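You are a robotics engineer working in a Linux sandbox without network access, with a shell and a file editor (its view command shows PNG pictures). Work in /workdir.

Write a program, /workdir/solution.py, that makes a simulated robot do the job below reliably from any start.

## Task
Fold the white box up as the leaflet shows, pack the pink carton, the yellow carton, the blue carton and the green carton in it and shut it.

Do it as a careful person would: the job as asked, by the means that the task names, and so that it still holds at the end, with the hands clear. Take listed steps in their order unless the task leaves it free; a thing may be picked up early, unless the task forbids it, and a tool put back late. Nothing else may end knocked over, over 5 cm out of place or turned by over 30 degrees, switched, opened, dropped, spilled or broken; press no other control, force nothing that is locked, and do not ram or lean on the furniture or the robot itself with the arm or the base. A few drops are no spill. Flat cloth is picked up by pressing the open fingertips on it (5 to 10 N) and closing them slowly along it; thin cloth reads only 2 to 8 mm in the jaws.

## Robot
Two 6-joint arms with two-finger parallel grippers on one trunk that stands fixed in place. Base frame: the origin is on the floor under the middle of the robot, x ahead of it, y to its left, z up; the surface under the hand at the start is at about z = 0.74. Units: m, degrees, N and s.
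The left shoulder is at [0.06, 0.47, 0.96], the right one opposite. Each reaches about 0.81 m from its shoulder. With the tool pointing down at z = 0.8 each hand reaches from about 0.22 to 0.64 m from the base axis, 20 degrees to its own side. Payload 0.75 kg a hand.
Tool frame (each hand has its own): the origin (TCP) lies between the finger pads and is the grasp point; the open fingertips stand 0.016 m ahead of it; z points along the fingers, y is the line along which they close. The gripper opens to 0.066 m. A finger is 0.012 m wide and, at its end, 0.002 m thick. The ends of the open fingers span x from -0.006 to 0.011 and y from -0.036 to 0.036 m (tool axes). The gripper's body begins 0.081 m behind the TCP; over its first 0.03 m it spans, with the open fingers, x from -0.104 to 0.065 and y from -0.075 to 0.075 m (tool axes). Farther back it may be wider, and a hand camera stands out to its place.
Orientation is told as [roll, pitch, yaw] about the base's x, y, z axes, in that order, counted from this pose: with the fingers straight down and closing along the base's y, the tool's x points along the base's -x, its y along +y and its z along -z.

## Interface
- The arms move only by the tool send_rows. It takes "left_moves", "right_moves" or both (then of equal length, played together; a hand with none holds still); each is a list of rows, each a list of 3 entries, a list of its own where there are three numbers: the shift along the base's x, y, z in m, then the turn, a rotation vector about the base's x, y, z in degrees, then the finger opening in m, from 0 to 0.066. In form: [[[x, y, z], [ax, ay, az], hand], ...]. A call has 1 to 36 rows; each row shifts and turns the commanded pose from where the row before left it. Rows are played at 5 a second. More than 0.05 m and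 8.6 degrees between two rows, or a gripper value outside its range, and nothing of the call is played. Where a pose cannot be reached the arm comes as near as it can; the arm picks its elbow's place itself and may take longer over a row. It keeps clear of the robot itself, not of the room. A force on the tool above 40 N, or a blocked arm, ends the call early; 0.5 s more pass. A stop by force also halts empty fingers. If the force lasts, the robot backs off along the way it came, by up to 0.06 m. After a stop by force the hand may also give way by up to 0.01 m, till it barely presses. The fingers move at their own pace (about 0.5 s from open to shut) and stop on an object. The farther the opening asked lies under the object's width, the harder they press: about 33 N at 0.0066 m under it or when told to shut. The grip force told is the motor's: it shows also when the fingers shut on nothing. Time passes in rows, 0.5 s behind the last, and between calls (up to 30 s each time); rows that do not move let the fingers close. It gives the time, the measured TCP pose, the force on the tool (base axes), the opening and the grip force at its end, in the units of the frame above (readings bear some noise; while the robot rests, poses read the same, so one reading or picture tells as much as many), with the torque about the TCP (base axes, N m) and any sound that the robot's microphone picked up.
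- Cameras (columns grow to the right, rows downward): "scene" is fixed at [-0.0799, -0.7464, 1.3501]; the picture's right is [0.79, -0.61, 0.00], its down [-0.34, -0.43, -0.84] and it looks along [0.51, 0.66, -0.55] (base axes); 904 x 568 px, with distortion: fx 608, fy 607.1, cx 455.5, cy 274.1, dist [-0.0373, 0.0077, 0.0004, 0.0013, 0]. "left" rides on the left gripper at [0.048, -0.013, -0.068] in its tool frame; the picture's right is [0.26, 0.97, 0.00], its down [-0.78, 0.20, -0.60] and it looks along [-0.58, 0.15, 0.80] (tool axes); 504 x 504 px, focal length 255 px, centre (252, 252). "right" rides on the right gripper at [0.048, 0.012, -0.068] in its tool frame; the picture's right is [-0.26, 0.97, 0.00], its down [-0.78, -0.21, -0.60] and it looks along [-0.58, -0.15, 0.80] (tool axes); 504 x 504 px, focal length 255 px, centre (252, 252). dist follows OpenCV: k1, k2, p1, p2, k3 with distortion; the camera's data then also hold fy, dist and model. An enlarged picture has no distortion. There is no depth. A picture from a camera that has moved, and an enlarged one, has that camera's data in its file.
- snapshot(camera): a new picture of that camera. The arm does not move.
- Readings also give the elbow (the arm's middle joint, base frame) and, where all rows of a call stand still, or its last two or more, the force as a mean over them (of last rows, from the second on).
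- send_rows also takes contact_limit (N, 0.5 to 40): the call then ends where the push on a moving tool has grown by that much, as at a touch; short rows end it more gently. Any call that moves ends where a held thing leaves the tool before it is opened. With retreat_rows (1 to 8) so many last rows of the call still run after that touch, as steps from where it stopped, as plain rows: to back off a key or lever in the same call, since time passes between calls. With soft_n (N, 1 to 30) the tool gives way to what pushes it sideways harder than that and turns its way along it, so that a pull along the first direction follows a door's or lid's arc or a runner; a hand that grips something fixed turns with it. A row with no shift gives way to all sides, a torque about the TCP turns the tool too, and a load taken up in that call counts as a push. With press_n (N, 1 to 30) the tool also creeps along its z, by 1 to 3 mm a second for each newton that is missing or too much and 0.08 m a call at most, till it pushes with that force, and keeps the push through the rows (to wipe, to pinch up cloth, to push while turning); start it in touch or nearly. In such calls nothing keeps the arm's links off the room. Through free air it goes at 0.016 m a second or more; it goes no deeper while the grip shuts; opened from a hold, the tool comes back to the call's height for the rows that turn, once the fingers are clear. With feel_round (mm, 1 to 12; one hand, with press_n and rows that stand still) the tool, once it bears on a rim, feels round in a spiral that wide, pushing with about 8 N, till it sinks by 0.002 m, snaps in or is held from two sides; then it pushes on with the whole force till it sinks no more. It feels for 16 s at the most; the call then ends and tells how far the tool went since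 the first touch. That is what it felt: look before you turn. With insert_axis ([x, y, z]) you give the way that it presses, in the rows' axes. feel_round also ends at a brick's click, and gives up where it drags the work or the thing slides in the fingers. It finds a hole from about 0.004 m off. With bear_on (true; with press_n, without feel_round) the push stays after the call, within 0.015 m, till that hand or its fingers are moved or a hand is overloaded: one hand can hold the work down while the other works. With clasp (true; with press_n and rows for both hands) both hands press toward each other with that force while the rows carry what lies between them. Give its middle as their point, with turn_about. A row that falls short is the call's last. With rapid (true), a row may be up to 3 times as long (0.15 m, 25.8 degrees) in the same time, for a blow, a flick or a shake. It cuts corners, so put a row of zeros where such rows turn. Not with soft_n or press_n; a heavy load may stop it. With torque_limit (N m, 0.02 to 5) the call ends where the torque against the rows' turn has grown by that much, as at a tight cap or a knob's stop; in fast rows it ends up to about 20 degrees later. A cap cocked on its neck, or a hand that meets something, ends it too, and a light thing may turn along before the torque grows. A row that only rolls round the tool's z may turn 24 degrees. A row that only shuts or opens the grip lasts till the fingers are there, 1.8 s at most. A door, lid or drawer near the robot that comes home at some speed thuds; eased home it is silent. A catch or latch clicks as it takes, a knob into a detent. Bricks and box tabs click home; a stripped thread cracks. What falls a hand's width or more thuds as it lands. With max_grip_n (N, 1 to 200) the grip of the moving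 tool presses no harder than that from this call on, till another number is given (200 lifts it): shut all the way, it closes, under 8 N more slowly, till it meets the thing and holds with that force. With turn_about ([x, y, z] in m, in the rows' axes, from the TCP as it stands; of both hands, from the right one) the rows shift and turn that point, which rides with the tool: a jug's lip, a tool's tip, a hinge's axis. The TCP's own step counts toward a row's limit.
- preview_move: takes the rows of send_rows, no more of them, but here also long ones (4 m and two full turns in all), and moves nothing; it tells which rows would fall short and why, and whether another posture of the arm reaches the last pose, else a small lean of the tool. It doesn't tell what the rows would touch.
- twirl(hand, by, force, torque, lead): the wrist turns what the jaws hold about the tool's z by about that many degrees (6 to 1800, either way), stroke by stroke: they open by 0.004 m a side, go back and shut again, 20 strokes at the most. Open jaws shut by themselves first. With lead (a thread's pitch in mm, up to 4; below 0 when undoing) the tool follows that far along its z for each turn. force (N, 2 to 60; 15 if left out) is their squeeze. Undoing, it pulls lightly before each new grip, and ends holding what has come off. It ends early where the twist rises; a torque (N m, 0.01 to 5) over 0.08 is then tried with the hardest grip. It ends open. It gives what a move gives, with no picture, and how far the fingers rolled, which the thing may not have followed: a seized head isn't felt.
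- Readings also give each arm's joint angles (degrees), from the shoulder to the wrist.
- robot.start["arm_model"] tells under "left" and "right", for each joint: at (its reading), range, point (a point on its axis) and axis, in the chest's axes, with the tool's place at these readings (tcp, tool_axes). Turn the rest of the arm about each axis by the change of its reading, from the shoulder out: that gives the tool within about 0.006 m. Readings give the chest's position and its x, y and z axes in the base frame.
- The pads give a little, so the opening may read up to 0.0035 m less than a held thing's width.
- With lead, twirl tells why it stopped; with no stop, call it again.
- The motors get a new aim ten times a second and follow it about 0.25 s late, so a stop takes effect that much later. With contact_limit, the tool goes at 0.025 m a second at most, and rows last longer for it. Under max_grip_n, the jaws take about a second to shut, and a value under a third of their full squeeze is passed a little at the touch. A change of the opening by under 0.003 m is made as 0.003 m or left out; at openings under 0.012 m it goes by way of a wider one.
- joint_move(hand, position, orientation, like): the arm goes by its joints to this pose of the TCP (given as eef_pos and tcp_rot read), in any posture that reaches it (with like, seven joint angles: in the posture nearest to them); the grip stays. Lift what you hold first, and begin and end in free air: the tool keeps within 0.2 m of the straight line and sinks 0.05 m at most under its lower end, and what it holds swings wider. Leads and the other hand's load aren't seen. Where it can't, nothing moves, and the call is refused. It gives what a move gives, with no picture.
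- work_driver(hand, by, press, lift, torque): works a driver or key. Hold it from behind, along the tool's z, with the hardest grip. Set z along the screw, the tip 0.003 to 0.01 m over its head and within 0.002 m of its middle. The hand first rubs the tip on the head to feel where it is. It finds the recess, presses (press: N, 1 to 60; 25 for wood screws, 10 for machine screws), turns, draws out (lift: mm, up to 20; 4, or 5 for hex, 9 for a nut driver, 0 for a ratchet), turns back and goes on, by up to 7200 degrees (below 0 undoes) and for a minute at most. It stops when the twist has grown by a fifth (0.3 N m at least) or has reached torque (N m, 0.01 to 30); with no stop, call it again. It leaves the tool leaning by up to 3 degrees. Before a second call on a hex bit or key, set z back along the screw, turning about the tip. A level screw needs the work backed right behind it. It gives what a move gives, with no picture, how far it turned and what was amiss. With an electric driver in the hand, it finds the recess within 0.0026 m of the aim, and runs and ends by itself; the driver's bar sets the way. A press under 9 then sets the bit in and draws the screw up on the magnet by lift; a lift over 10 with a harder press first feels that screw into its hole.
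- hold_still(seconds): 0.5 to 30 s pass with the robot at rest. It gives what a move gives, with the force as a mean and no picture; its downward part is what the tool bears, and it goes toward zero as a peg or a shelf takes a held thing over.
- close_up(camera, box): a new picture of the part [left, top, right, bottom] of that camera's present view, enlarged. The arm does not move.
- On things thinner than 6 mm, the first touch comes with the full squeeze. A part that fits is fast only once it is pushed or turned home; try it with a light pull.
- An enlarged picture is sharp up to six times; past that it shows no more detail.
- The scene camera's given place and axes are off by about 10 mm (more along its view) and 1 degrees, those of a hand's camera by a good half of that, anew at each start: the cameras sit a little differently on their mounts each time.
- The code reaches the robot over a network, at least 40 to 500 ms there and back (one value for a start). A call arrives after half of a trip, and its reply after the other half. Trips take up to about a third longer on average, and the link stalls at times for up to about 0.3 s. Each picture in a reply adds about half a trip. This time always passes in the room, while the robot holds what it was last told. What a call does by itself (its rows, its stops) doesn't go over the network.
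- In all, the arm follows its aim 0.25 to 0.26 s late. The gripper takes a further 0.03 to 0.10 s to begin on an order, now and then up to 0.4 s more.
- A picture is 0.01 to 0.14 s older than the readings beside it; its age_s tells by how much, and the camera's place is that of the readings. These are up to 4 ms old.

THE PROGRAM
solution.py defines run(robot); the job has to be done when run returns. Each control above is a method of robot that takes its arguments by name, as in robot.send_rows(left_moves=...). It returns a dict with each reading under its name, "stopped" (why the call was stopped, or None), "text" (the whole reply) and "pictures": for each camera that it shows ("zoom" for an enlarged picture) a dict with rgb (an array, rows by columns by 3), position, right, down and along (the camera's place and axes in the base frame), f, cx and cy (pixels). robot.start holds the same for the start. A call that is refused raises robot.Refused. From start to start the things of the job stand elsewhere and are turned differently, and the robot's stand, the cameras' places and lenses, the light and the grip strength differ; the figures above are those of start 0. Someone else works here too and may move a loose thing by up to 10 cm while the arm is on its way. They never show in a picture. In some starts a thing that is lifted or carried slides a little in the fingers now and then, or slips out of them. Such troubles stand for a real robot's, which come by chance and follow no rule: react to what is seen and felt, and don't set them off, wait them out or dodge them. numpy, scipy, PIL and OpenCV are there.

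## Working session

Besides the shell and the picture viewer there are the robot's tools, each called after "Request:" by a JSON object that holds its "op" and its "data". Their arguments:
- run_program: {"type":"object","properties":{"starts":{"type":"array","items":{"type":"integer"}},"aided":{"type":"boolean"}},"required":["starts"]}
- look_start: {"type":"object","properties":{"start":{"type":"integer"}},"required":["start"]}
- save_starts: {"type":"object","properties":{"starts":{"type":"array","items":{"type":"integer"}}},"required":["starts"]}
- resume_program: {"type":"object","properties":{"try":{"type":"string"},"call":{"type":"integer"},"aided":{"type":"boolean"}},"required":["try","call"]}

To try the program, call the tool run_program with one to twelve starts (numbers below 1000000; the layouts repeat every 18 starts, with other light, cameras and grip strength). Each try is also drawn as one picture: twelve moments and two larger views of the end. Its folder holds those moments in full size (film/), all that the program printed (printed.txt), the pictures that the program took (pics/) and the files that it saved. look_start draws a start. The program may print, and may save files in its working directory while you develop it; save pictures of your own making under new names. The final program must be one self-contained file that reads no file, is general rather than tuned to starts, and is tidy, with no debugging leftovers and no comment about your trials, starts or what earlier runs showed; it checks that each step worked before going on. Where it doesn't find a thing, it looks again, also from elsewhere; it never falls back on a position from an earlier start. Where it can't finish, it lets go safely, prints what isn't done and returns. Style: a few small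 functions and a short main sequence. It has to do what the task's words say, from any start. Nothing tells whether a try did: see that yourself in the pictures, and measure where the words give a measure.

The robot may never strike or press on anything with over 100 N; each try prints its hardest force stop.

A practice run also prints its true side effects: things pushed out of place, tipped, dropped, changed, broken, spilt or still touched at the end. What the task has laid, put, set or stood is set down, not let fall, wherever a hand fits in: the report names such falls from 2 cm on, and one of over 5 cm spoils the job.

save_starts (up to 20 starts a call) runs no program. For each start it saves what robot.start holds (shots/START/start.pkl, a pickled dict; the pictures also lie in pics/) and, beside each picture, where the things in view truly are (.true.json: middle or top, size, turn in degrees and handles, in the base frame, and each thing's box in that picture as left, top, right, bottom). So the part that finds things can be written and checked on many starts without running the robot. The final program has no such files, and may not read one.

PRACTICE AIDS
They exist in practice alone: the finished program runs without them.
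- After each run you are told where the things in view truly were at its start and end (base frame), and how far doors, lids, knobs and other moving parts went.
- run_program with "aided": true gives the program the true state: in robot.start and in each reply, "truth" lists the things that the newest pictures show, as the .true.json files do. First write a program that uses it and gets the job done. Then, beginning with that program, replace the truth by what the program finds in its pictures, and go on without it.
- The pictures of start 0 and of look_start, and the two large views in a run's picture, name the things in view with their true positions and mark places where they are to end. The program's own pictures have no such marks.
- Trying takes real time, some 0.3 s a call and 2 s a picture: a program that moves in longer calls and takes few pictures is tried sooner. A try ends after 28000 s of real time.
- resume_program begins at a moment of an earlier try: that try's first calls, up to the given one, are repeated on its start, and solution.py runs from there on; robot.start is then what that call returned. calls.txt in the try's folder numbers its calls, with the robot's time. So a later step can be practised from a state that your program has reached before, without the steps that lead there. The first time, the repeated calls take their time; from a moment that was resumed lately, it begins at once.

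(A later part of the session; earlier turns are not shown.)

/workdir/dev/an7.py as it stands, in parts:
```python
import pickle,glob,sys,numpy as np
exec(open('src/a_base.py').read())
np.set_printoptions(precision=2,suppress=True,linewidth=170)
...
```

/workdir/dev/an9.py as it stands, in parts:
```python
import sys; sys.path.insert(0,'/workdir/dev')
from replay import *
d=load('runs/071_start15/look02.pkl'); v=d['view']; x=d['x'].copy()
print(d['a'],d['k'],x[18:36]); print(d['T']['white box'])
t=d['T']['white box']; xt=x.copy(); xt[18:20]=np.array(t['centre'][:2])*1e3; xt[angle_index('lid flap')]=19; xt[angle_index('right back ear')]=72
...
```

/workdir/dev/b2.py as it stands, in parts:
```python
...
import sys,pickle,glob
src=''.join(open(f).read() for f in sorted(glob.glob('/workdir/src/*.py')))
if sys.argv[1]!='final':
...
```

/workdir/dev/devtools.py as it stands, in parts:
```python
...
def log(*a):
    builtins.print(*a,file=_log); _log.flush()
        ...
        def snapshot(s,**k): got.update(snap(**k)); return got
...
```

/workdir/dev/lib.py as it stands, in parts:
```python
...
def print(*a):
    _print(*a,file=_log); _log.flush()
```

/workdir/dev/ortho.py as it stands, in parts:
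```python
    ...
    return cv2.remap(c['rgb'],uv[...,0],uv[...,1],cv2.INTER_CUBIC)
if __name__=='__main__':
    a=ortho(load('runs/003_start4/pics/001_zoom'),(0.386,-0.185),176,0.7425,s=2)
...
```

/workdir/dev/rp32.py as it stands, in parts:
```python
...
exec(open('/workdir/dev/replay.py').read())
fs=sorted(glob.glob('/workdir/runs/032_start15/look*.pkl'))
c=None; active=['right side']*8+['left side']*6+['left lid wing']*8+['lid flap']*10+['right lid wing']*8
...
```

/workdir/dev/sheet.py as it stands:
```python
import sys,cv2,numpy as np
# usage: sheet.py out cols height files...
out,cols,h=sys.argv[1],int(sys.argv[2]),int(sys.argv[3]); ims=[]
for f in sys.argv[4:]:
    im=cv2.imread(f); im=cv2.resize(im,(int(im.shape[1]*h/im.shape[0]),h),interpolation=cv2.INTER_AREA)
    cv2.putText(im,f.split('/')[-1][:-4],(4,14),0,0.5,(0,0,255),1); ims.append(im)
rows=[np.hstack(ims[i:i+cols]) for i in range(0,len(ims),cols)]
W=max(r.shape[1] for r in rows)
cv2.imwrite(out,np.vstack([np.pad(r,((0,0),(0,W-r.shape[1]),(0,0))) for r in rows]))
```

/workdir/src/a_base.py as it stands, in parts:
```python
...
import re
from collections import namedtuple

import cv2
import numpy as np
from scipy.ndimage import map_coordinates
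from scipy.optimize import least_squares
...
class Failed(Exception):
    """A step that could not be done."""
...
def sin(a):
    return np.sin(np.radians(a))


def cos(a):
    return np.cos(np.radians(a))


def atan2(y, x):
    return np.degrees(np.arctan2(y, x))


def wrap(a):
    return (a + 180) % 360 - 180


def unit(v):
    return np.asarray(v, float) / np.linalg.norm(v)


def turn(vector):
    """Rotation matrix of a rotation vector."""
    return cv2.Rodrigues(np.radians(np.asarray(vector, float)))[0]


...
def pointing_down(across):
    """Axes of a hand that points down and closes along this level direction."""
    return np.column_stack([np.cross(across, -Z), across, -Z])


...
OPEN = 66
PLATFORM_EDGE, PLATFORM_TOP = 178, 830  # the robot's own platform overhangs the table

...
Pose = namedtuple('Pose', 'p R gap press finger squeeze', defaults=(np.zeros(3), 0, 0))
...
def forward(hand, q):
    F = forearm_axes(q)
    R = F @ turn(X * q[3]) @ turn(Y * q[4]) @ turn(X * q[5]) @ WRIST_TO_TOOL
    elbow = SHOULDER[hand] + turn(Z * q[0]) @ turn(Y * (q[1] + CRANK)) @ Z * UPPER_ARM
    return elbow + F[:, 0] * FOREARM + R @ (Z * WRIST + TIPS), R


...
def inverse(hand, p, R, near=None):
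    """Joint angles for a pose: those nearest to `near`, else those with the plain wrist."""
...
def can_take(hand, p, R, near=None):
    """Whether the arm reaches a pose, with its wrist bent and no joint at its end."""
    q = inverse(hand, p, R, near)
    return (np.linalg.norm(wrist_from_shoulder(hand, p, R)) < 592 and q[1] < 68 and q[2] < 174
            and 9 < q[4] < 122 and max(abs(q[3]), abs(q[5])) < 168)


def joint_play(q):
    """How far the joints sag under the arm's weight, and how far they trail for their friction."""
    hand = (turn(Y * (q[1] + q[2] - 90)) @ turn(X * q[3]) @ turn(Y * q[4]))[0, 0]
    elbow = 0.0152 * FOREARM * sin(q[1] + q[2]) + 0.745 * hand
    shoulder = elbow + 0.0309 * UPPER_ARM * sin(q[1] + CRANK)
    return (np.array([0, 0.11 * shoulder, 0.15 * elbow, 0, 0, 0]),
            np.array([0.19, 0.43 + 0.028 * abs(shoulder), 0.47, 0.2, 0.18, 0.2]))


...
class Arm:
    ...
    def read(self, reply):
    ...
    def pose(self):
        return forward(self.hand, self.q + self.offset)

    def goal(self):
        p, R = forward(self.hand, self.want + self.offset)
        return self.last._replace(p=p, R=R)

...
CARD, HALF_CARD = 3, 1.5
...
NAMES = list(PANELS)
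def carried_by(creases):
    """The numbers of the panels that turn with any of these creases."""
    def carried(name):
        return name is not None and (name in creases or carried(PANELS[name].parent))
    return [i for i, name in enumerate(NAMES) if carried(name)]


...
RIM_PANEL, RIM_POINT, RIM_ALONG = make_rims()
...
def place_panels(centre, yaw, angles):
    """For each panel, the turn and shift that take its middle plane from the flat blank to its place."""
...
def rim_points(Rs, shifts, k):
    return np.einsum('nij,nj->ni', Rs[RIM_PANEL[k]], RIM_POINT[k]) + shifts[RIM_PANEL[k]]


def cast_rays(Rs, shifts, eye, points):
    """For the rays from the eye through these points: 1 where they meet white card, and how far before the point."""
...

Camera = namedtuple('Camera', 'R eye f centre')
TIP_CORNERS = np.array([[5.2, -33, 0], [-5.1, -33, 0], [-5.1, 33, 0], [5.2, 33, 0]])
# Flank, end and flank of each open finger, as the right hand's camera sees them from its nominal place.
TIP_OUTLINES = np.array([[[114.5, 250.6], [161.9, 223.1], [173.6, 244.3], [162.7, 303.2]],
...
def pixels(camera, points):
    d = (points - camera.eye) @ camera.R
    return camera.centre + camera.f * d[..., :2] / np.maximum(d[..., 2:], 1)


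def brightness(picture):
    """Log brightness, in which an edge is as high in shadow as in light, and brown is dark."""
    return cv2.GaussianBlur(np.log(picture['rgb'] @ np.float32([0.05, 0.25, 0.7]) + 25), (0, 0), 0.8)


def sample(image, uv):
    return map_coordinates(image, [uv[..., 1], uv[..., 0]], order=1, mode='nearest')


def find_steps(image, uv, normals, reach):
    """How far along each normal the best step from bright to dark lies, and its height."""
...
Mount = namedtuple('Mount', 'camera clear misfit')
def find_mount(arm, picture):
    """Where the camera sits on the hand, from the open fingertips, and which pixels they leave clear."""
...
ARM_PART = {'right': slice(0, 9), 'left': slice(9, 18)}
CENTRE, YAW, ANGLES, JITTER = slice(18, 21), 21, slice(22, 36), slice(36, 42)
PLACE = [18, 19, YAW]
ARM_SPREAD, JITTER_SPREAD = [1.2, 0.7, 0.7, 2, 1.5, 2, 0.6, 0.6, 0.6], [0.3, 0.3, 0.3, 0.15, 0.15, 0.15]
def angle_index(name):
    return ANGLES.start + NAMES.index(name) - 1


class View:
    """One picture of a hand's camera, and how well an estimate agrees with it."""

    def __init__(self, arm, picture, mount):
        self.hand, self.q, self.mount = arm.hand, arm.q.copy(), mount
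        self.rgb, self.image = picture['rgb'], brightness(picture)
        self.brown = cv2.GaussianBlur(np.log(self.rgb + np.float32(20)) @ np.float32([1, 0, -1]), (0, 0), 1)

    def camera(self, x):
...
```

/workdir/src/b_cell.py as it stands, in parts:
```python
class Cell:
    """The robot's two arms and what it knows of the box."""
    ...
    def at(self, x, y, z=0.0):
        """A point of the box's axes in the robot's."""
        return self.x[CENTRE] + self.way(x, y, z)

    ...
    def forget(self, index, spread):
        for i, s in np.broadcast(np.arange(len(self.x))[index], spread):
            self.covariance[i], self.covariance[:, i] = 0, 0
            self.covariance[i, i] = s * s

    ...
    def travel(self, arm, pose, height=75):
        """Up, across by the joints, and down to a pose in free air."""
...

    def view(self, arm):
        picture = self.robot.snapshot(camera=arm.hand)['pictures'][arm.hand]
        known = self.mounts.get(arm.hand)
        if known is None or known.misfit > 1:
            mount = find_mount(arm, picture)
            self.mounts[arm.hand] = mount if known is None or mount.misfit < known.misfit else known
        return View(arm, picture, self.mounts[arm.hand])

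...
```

View /workdir/pics/s.png

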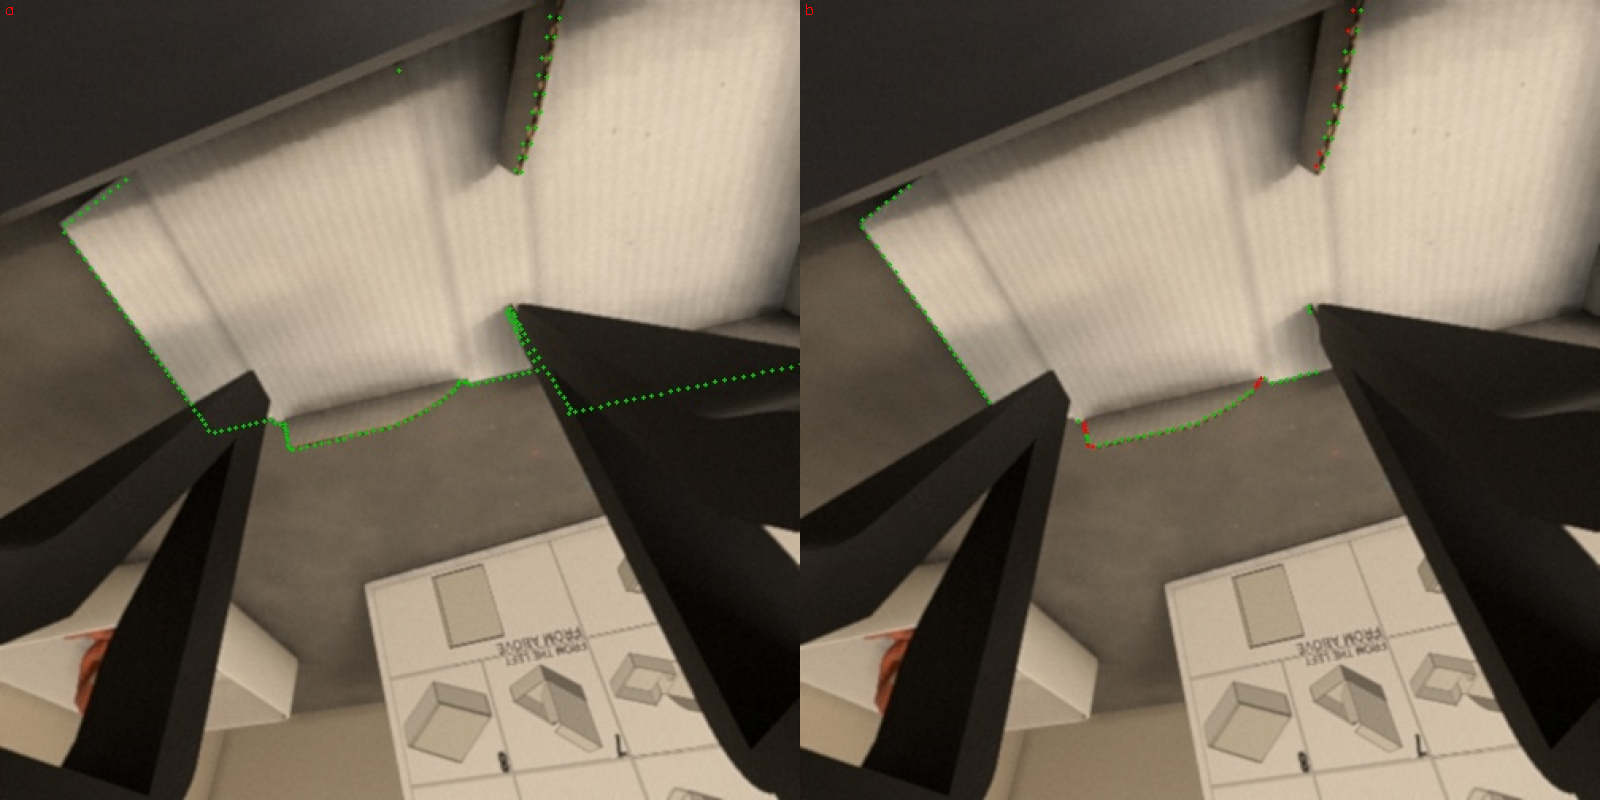

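```bash
cd /workdir && cp -r src src_v1 && python3 - <<'E'
s=open('src/a_base.py').read()
i=s.index('class View:')
new='''def edge_maps(image, radius):
    """For each of 24 directions, whether the picture steps down that way within so many pixels."""
    dx, dy = (cv2.Sobel(image, -1, *order, scale=-1 / 8) for order in ((1, 0), (0, 1)))
    disc = cv2.getStructuringElement(cv2.MORPH_ELLIPSE, (2 * radius + 1,) * 2)
    steps = (dx * c + dy * s - 2 * abs(dx * s - dy * c)
             for c, s in np.float32([(cos(a), sin(a)) for a in range(0, 360, 15)]))
    return np.array([cv2.GaussianBlur(cv2.dilate(np.clip(step / 0.035 - 0.3, 0, 1), disc), (0, 0), radius / 2)
                     for step in steps])


class View:
    """What a hand's camera sees from one pose, and how well an estimate agrees with its picture."""

    def __init__(self, hand, q, mount, x, other_hand, picture=None):
        self.hand, self.q, self.mount = hand, q.copy(), mount
        camera, (tips, axes) = self.camera(x), other_hand
        grid = np.moveaxis(np.mgrid[2:SIZE:4, 2:SIZE:4][::-1], 0, -1)
        rays = np.insert((grid - camera.centre) / camera.f, 2, 1, -1) @ camera.R.T
        rays /= np.linalg.norm(rays, axis=-1, keepdims=True)
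        free = camera.eye[0] + rays[..., 0] / rays[..., 2] * (PLATFORM_TOP - camera.eye[2]) > PLATFORM_EDGE
        for back, radius in ((20, 35), (60, 50), (120, 85), (200, 75)):
            middle = tips - axes[:, 2] * back - camera.eye
            free &= rays @ middle < np.sqrt(max(middle @ middle - radius ** 2, 0))
        self.clear = np.pad((free & mount.clear[2::4, 2::4])[1:-1, 1:-1], 1)
        if picture:
            self.rgb, self.image = picture['rgb'], brightness(picture)
            self.brown = cv2.GaussianBlur(np.log(self.rgb + np.float32(20)) @ np.float32([1, 0, -1]), (0, 0), 1)

    def camera(self, x):
        part, jitter = x[ARM_PART[self.hand]], x[JITTER]
        p, R = forward(self.hand, self.q + part[:6])
        R = turn(jitter[3:]) @ R @ turn(part[6:])
        return self.mount.camera._replace(R=R @ self.mount.camera.R, eye=p + jitter[:3] + R @ self.mount.camera.eye)

    def shows(self, uv):
        cells = np.int32(np.clip(uv, 0, SIZE - 1)) // 4
        return self.clear[cells[..., 1], cells[..., 0]]

    def edges(self, x, unsure=()):
        """The rims at which white ends: their numbers, points, ways from white to dark, and ways along them."""
        camera, (Rs, shifts) = self.camera(x), place_panels(x[CENTRE], x[YAW], x[ANGLES])
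        points = rim_points(Rs, shifts, slice(None))
        along = np.einsum('nij,nj->ni', Rs[RIM_PANEL], RIM_ALONG)
        k = np.flatnonzero(~np.isin(RIM_PANEL, carried_by(unsure)))
        across = np.cross(along, points - camera.eye)
        across *= (np.linalg.norm(points - camera.eye, axis=1) / camera.f / np.linalg.norm(across, axis=1))[:, None]
        for width in (0.1, 1.6):
            (a, hidden), (b, covered) = (cast_rays(Rs, shifts, camera.eye, points[k] + across[k] * w)
                                         for w in (-width, width))
            across[k] *= (a - b)[:, None]
            k = k[a > b] if width > 1 else k[(a != b) & (np.maximum(hidden, covered) < 3)]
        return k, points[k], across[k], along[k]

    def project(self, camera, points, out, along):
        """Pixels, normals in the picture, and weights (0 where an edge can't be seen)."""
        uv = pixels(camera, points)
        t = pixels(camera, points + along) - uv
        length = np.hypot(t[..., 0], t[..., 1]) + 1e-9
        normals = t[..., ::-1] * [1, -1] / length[..., None]
        width = ((pixels(camera, points + out) - uv) * normals).sum(-1)
        usable = self.shows(uv) & ((points - camera.eye) @ camera.R[:, 2] > 20)
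        return uv, normals * np.sign(width)[..., None], usable * np.minimum(length, 1)

    def seen_edges(self, x, unsure=()):
        """The rims in sight: their numbers, pixels, normals and weights, and how the estimate moves them."""
        k, *edges = self.edges(x, unsure)
        uv, normals, weight = self.project(self.camera(x), *edges)
        k, uv, normals, weight = (v[weight > 0] for v in (k, uv, normals, weight))
        J, camera = np.zeros((len(k), len(x))), self.camera(x)
        points = rim_points(*place_panels(x[CENTRE], x[YAW], x[ANGLES]), k)
        for i, nudged in enumerate(x + np.eye(len(x)) * 0.01):
            moved = (pixels(camera, rim_points(*place_panels(nudged[CENTRE], nudged[YAW], nudged[ANGLES]), k))
                     if CENTRE.start <= i < ANGLES.stop else pixels(self.camera(nudged), points))
            J[:, i] = ((moved - uv) * normals).sum(1) / 0.01
        return k, uv, normals, weight, J

    def doubt_left(self, x, covariance, wanted):
        """How unsure a picture from here would leave these parts of the estimate."""
        *_, weight, J = self.seen_edges(x)
        after = np.linalg.inv(np.linalg.inv(covariance) + J.T @ (J * weight[:, None]) / 25)
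        return np.log(np.diag(after)[wanted]).sum() / 2

    def support(self, maps, *edges):
        uv, normals, weight = self.project(*edges)
        cells, way = np.int32(np.clip(uv + 0.5, 0, SIZE - 1)), atan2(normals[..., 1], normals[..., 0])
        return (weight * (maps[np.int32(way / 15 + 24.5) % 24, cells[..., 1], cells[..., 0]] - 0.35)).sum(-1)

    def strip_support(self, x):
        """How much browner than their surroundings the cut edges are that face the camera."""
        camera, (Rs, shifts) = self.camera(x), place_panels(x[CENTRE], x[YAW], x[ANGLES])
        k = np.flatnonzero(RIM_POINT[:, 2] < 0)
        normals = Rs[RIM_PANEL[k]][:, :, 2]
        points = rim_points(Rs, shifts, k) + normals * HALF_CARD
        white, before = cast_rays(Rs, shifts, camera.eye, points)
        along = np.einsum('nij,nj->ni', Rs[RIM_PANEL[k]], RIM_ALONG[k])
        uv, across, weight = self.project(camera, points, normals, along)
        width = abs(((pixels(camera, points + normals * CARD) - uv) * across).sum(1))
        beside = np.maximum(*(sample(self.brown, uv + across * (width[:, None] / 2 + 3) * side) for side in (1, -1)))
        return (weight * (np.clip(sample(self.brown, uv) - beside, 0, 0.15) - 0.02))[
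            (white == 0) & (abs(before) < 1) & (width > 1.2)].sum()

    def likely_places(self, x, shift, angle, unsure=()):
        """Estimates with the box shifted and turned, by up to so much, to where the picture may show it."""
        camera, (_, points, out, along) = self.camera(x), self.edges(x, unsure)
        step, every = max(3, shift / 14), 1 + int(shift > 25) + int(shift > 60)
        maps = edge_maps(self.image, int(np.clip(0.7 * step * camera.f / (camera.eye[2] - x[CENTRE][2]), 3, 8)))
        grid, yaws = np.arange(-shift, shift + 0.1, step), np.arange(-angle, angle + 0.1, step * 0.4)
        shifts = np.stack([*np.meshgrid(grid, grid), np.zeros((len(grid),) * 2)], -1)
        scores = np.array([self.support(maps, camera, (points[::every] - x[CENTRE]) @ R + x[CENTRE] + shifts[:, :, None],
                                        out[::every] @ R, along[::every] @ R) for R in map(turn, np.outer(yaws, -Z))])
        scores -= (shifts ** 2).sum(-1) / shift ** 2
        peaks = np.argwhere((scores == maximum_filter(scores, 3)) & (scores >= min(0.6 * scores.max(), scores.max())))
        for i, j, k in sorted(peaks, key=lambda peak: -scores[tuple(peak)])[:5]:
            guess = x.copy()
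            guess[PLACE] += [*shifts[j, k, :2], yaws[i]]
            yield guess

    def likely_angle(self, x, name, low, high):
        """The angle of a crease that the picture shows."""
        camera, maps, trial = self.camera(x), edge_maps(self.image, 2), x.copy()

        def score(angle):
            trial[angle_index(name)] = angle
            return self.support(maps, camera, *self.edges(trial)[1:]) + 8 * self.strip_support(trial)
        return max(np.arange(low, high + 0.1, 2), key=score)

    def fit(self, mean, covariance, x, unsure=()):
        """Kalman update from the cut edges, begun at x."""
        root = np.linalg.cholesky(covariance)
        z = np.linalg.solve(root, x - mean)
        for reach in (12, 8, 6, 4, 3, 3):
            k, uv, normals, seen, J = self.seen_edges(x, unsure)
            gap, height = find_steps(self.image, uv, normals, reach)
            weight = seen * np.clip((height - 0.05) / 0.15, 0, 1) * self.shows(uv + normals * gap[:, None])
            J, step = J @ root, np.zeros(len(x))
            for scale in reach / np.array([1, 2, 4, 5]):
                w = weight / (1 + ((gap - J @ step) / scale) ** 2) ** 2 / max(2, reach / 1.5) ** 2
                information = J.T @ (J * w[:, None]) + np.eye(len(x))
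                step = np.linalg.solve(information, J.T @ (w * gap) - z)
            z = z + step
            x = mean + root @ z
        found = (abs(gap - J @ step) < 1.5) & (height > 0.08)
        return Fit(seen[found].sum() - 0.7 * seen[~found].sum() - z @ z / 3, x,
                   root @ np.linalg.inv(information) @ root.T, k, k[found])
'''
s=s[:i]+"Fit = namedtuple('Fit', 'score x covariance expected found')\n\n\n"+new
s=s.replace("from scipy.ndimage import map_coordinates","from scipy.ndimage import map_coordinates, maximum_filter")
s=s.replace("Camera = namedtuple('Camera', 'R eye f centre')\n","Camera = namedtuple('Camera', 'R eye f centre')\nSIZE = 504\n")
open('src/a_base.py','w').write(s)
s=open('src/b_cell.py').read()
i=s.index('    def view(self, arm):')
s=s[:i]+'''    def other(self, arm):
        return self.left if arm is self.right else self.right

    def view(self, arm):
        picture = self.robot.snapshot(camera=arm.hand)['pictures'][arm.hand]
        known = self.mounts.get(arm.hand)
        if known is None or known.misfit > 1:
            mount = find_mount(arm, picture)
            self.mounts[arm.hand] = mount if known is None or mount.misfit < known.misfit else known
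        return View(arm.hand, arm.q, self.mounts[arm.hand], self.x, self.other(arm).pose(), picture)

    def doubts(self, shift, angle, creases):
        """The estimate's covariance, if the box may have moved so far and these creases were bent."""
        covariance = self.covariance.copy()
        covariance[PLACE, PLACE] += np.square([shift, shift, angle]) / 4
        for i in carried_by([name for name in NAMES[1:] if self.angle(name) > 20]):
            covariance[angle_index(NAMES[i]), angle_index(NAMES[i])] += 4
        for name, low, high in creases:
            covariance[angle_index(name), angle_index(name)] += (high - low) ** 2 / 9
        return covariance

    def look(self, arm, shift=24, angle=8, creases=(), moved=True):
        """Take a picture and bring the estimate up to date; tells whether the box was found.

        The box is sought within `shift` and `angle` of its place; creases: (name, lowest, highest angle).
        """
        self.x[JITTER] = 0
        self.forget(JITTER, JITTER_SPREAD)
        view, fits = self.view(arm), []
        covariance, unsure = self.doubts(shift * moved, angle * moved, creases), [name for name, *_ in creases]
        for x in view.likely_places(self.x, shift, angle, unsure) if shift else [self.x.copy()]:
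            mean = self.x.copy()
            if creases:
                x = view.fit(mean, covariance, x, unsure).x
            for name, low, high in creases:
                mean[angle_index(name)] = x[angle_index(name)] = view.likely_angle(x, name, low, high)
            fits.append(view.fit(mean, covariance, x))
            if len(fits[-1].found) > max(90, 0.85 * len(fits[-1].expected)):
                break
        best = max(fits, key=lambda fit: fit.score)
        self.seen = view, best.x, best.expected, best.found
        if len(best.found) < 25 or len(best.found) < 0.6 * len(best.expected):
            return False
        self.x, self.covariance = best.x, best.covariance
        for each in self.arms:
            each.offset = self.x[ARM_PART[each.hand]][:6].copy()
        return True

    def viewpoints(self, arm, point, height, creases):
        """Poses over this point of the box, the most telling first."""
        covariance, choices = self.doubts(20, 6, creases), []
        wanted = PLACE + [angle_index(name) for name, *_ in creases] * 2
        for spin, dx, dy in product((0, 60, -60), (-70, 0, 70), (-70, 0, 70)):
            R = turn(Z * spin) @ pointing_down(unit(arm.goal().R[:, 1] * [1, 1, 0]))
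            p = self.at(*point, height) + R[:, 0] * 40 + (dx, dy, 0)
            if can_take(arm.hand, p, R) and hands_apart((p, R), self.other(arm).pose()):
                q = inverse(arm.hand, p, R)
                view = View(arm.hand, q - arm.offset, self.mounts[arm.hand], self.x, self.other(arm).pose())
                choices.append((view.doubt_left(self.x, covariance, wanted) + abs(q - arm.q).max() / 100, Pose(p, R, OPEN)))
        return [pose for _, pose in sorted(choices, key=lambda choice: choice[0])]

    def inspect(self, arm, point, shift=20, angle=6, creases=()):
        """Look at this point of the box from above, and if the box isn't found, from elsewhere and more widely."""
        for height, rank in ((160, 0), (190, 3), (230, 0), (230, 5)):
            poses = self.viewpoints(arm, point, height, creases)
            if poses:
                self.travel(arm, poses[min(rank, len(poses) - 1)])
                if self.look(arm, shift, angle, creases):
                    return
            shift, angle = min(shift * 2.5, 130), min(angle * 2.5, 40)
        raise Failed('the box is lost from sight')
'''
open('src/b_cell.py','w').write(s)
s=open('src/a_base.py').read()
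s=s.replace("from collections import namedtuple\n","from collections import namedtuple\nfrom itertools import product\n")
s=s.replace('''def joint_play(q):''','''def hands_apart(a, b):
    """Whether two hands, each given by its place and axes, leave each other room."""
    return all(np.linalg.norm(a[0] - a[1][:, 2] * i - b[0] + b[1][:, 2] * j) > r + s
               for (i, r), (j, s) in product(HAND_BALLS, HAND_BALLS))


def joint_play(q):''')
s=s.replace("PLATFORM_EDGE, PLATFORM_TOP","HAND_BALLS = (20, 35), (60, 50), (120, 85), (200, 75)  # a hand as balls: how far behind its tips, how wide\nPLATFORM_EDGE, PLATFORM_TOP",1)
s=s.replace("for back, radius in ((20, 35), (60, 50), (120, 85), (200, 75)):","for back, radius in HAND_BALLS:")
open('src/a_base.py','w').write(s)
E
cat > dev/replay.py <<'E'
"""replay.py rundir [first last]: run the saved looks through the present vision"""
import sys,pickle,glob,time,os
exec(''.join(open(f).read() for f in sorted(glob.glob('/workdir/src/*.py'))))
np.set_printoptions(precision=1,suppress=True,linewidth=200)
def short(n): return ''.join(w[0] for w in n.split())
FAR=(np.array([0,2000,2000.]),np.eye(3))
def load(f):
    d=pickle.load(open(f,'rb'))
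    m=d['mount']; d['mnt']=mount=Mount(Camera(*m[0]),np.unpackbits(m[1]).reshape(504,504)>0,m[2])
    d['view']=View(d['hand'],d['q'],mount,d['x'],d.get('other',FAR),{'rgb':cv2.imdecode(d['png'],1)})
    d['T']={t['name'].replace('white box ',''):t for t in d['truth'] or []}
    return d
def draw(view,x,exp,found,name):
    im=view.rgb[...,::-1].copy(); uv=pixels(view.camera(x),rim_points(*place_panels(x[CENTRE],x[YAW],x[ANGLES]),slice(None)))
    for i in exp: cv2.circle(im,tuple(np.int32(uv[i]+.5).tolist()),1,(0,200,0) if i in found else (0,0,255),-1)
    cv2.imwrite(name,im)
def errors(c,d):
    view,x,exp,found=c.seen; t=d['T'].get('white box')
    e=np.r_[x[18:20]-np.array(t['centre'][:2])*1e3,wrap(x[YAW]-t['yaw'])] if t else np.zeros(3)
    return e,{short(n):(round(v),round(d['T'][n]['now'])) for n,v in zip(NAMES[1:],x[ANGLES]) if 'now' in d['T'].get(n,{}) and abs(v-d['T'][n]['now'])>4}
def report(n,ok,c,d,t0):
    view,x,exp,found=c.seen
    print(n,'ok' if ok else 'FAIL','%d/%d'%(len(found),len(exp)),*errors(c,d),'%.1fs'%(time.time()-t0))
    os.makedirs('/workdir/pics/rp',exist_ok=True); draw(view,x,exp,found,'/workdir/pics/rp/%s.jpg'%n)
def cell_of(d):
    c=Cell.__new__(Cell); c.x,c.covariance=d['x'].copy(),d['cov'].copy(); c.arms=[]; c.view=lambda arm:d['view']; return c
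if __name__=='__main__':
    fs=sorted(glob.glob(sys.argv[1]+'/look*.pkl'))
    if len(sys.argv)>2: fs=fs[int(sys.argv[2])-1:int(sys.argv[3])]
    for f in fs:
        d=load(f); c=cell_of(d); t0=time.time()
        ok=c.look(None,*d['a'],**d['k']); report(os.path.basename(f)[4:-4],ok,c,d,t0)
E
cat > dev/reg.py <<'E'
import sys; sys.path.insert(0,'/workdir/dev')
from replay import *
cv2.setNumThreads(1)
def one(f):
    d=load(f); c=cell_of(d); t0=time.time(); ok=c.look(None,*d['a'],**d['k']); e,a=errors(c,d)
    cr=[short(n) for n,*_ in (d['k'].get('creases') or (d['a'][2] if len(d['a'])>2 else ()))]
    bad=not ok or abs(e).max()>4 or any(k in a for k in cr)
    if bad: draw(*c.seen,'/workdir/pics/rp/%s_%s.jpg'%(f.split('/')[-2].replace('_start','s'),f[-6:-4]))
    return bad,'%s %s %s %d/%d %s %s %s'%(f.split('/')[-2],f[-6:-4],ok,len(c.seen[3]),len(c.seen[2]),e,a,d['a'][:2]),time.time()-t0
if __name__=='__main__':
    from multiprocessing import Pool
    fs=sorted(f for p in sys.argv[1:] for f in glob.glob('/workdir/runs/%s*/look*.pkl'%p))
    R=Pool(2).map(one,fs)
    for b,s,t in R:
        if b: print(s)
    print(sum(r[0] for r in R),'bad of',len(R),'mean time %.1f max %.1f'%(np.mean([r[2] for r in R]),max(r[2] for r in R)))
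E
export OMP_NUM_THREADS=1 OPENBLAS_NUM_THREADS=1; time python3 dev/reg.py 05 06 07 | head -70
```

```text
050_start15 02 True 190/206 [-1.2  0.4  0.4] {'rs': (4, 27)} (20, 6)
050_start15 29 False 14/114 [-40.4  -9.   11.4] {'lbe': (32, 69)} (20, 6)
050_start15 31 False 56/176 [-1.8  5.3 -4.2] {'rbe': (62, 72)} (20, 6)
050_start15 35 True 163/189 [-2.4  1.8  1. ] {'iw': (29, 19)} (20, 6)
051_start15 03 True 50/82 [ 5.4  4.1 -0.7] {} (0,)
051_start15 06 True 42/55 [ 0.1  4.7 -0.4] {} (12, 3)
053_start15 01 False 10/118 [-2.8  9.6 -0.7] {'fw': (0, 52), 'wt': (0, 33), 'iw': (63, 74)} (0,)
055_start15 01 True 59/73 [-2.5  5.3 -0.7] {} (12, 3)
059_start15 02 False 43/89 [-1.2  7.9  0.5] {} ()
061_start1 01 True 228/230 [  9.5 -14.6   2.2] {} (160, 180)
061_start1 02 True 155/177 [  7.7 -11.9   0. ] {} (0,)
061_start1 03 True 89/89 [11.6 -8.2 -1. ] {} (0,)
061_start1 04 True 161/195 [11.5 -9.  -1.5] {} (0,)
061_start12 01 True 269/269 [10.9 -0.   3.5] {} (160, 180)
061_start12 02 False 25/147 [12.7  0.3  3.7] {} (0,)
061_start12 03 False 42/88 [ 8.7 -0.9  3. ] {} (0,)
061_start12 04 False 25/197 [12.8 -2.4  3.2] {} (0,)
061_start14 01 True 253/304 [ 0.4  6.2 -4.1] {} (160, 180)
061_start14 02 True 123/155 [ 7.  -1.1 -1. ] {} (0,)
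061_start14 03 True 77/89 [ 6.8 -2.7 -0.8] {} (0,)
061_start14 04 True 159/193 [ 6.7 -3.2 -1.5] {} (0,)
061_start17 01 True 241/241 [1.5 9.2 5.2] {} (160, 180)
061_start17 02 False 99/182 [13.   9.1  2.5] {} (0,)
061_start17 03 False 56/94 [0.6 9.2 1.7] {} (0,)
061_start17 04 False 93/199 [0.3 8.8 4.4] {} (0,)
061_start5 01 True 241/250 [6.2 2.2 2. ] {} (160, 180)
061_start5 03 False 20/92 [ 3.2 -0.6  5.9] {} (0,)
061_start5 04 False 18/198 [ 4.  -0.8  4.6] {} (0,)
061_start6 01 True 283/284 [-1.4 17.8  0. ] {} (160, 180)
061_start6 02 True 175/182 [-2.7 13.4  1.6] {} (0,)
061_start6 03 True 59/94 [-6.1 15.9 -1.7] {} (0,)
061_start6 04 False 62/191 [-2.7 13.1  2.4] {} (0,)
061_start7 01 True 300/333 [ 6.7 -1.5 -0.8] {} (160, 180)
061_start7 02 True 173/174 [ 8.1 -3.3 -0.5] {} (0,)
061_start7 03 True 76/77 [10.8 -3.3 -1. ] {} (0,)
061_start7 04 True 167/186 [10.7 -4.  -1.5] {} (0,)
061_start9 01 True 235/297 [ 0.5  7.9 -0.2] {} (160, 180)
061_start9 02 False 24/196 [ 90.5 -74.3  15.1] {} (0,)
061_start9 03 False 9/76 [ 84.5 -67.   23.4] {} (0,)
061_start9 04 False 19/214 [ 96.4 -48.3  16.8] {} (0,)
063_start15 20 False 163/273 [-2.1  1.8 -0.2] {'rlw': (16, 0)} (0,)
063_start15 22 True 202/227 [-1.9  1.8  0.2] {'rlw': (23, 0)} (20, 6)
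063_start15 23 False 159/274 [-1.9  1.9 -0.3] {'rlw': (18, 0)} (0,)
063_start15 24 False 157/273 [-2.1  1.7 -0.3] {'rlw': (18, 0)} (16, 4)
063_start15 25 True 204/228 [-1.5  1.4  0.2] {'rlw': (22, 0)} (20, 6)
063_start15 28 True 196/224 [-2.4  1.9  0.2] {'rlw': (22, 0)} (20, 6)
063_start15 29 False 162/274 [-2.3  2.1 -0.1] {'rlw': (17, 0)} (0,)
063_start15 30 False 162/273 [-1.8  2.  -0.3] {'rlw': (17, 0)} (16, 4)
063_start15 31 True 198/227 [-2.1  1.5  0.1] {'rlw': (25, 0)} (20, 6)
063_start15 32 False 164/278 [-2.   1.7 -0.3] {'rlw': (18, 0)} (0,)
063_start15 33 False 161/278 [-2.1  1.6 -0.3] {'rlw': (18, 0)} (16, 4)
063_start15 34 True 197/226 [-2.   1.9  0.2] {'rlw': (22, 0)} (20, 6)
063_start15 35 False 165/276 [-1.9  2.  -0.2] {'rlw': (18, 0)} (0,)
063_start15 36 False 162/277 [-1.2  2.1 -0.3] {'rlw': (18, 0)} (16, 4)
063_start15 37 True 202/228 [-2.2  1.1  0.2] {'rlw': (24, 0)} (20, 6)
063_start15 39 False 159/275 [-2.3  1.8 -0.3] {'rlw': (18, 0)} (16, 4)
063_start15 40 True 199/226 [-2.3  1.6  0.2] {'rlw': (24, 0)} (20, 6)
063_start15 41 False 164/280 [-2.3  1.8 -0.3] {'rlw': (18, 0)} (0,)
063_start15 42 False 165/278 [-1.8  1.7 -0.4] {'rlw': (18, 0)} (16, 4)
063_start15 43 True 206/230 [-2.1  1.6  0.2] {'rlw': (23, 0)} (20, 6)
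065_start15 03 True 203/228 [-2.4  0.8  0.8] {'rlw': (27, 0)} (20, 6)
065_start15 06 False 108/203 [-1.4  2.7  1. ] {'rlw': (15, 26)} (0,)
065_start15 07 False 106/202 [-1.   2.9  0.9] {'rlw': (15, 26)} (16, 4)
067_start15 01 False 22/148 [-59.6 -32.6  28.3] {'lbe': (96, 66)} (20, 6)
071_start15 02 True 82/99 [-2.5  1.3  0.7] {'lf': (51, 19)} (20, 6)
071_start15 03 True 118/138 [-1.7  1.3  0.6] {'lf': (27, 19)} (120, 30)
66 bad of 198 mean time 0.3 max 1.4
real	0m30.391s
user	0m55.629s
sys	0m1.439s
```

```bash
cd /workdir && python3 dev/sheet.py pics/s.png 3 660 pics/rp/063s15_22.jpg pics/rp/063s15_23.jpg pics/rp/071s15_02.jpg pics/rp/050s15_02.jpg pics/rp/050s15_31.jpg pics/rp/065s15_06.jpg
```

```text
(no output)
```

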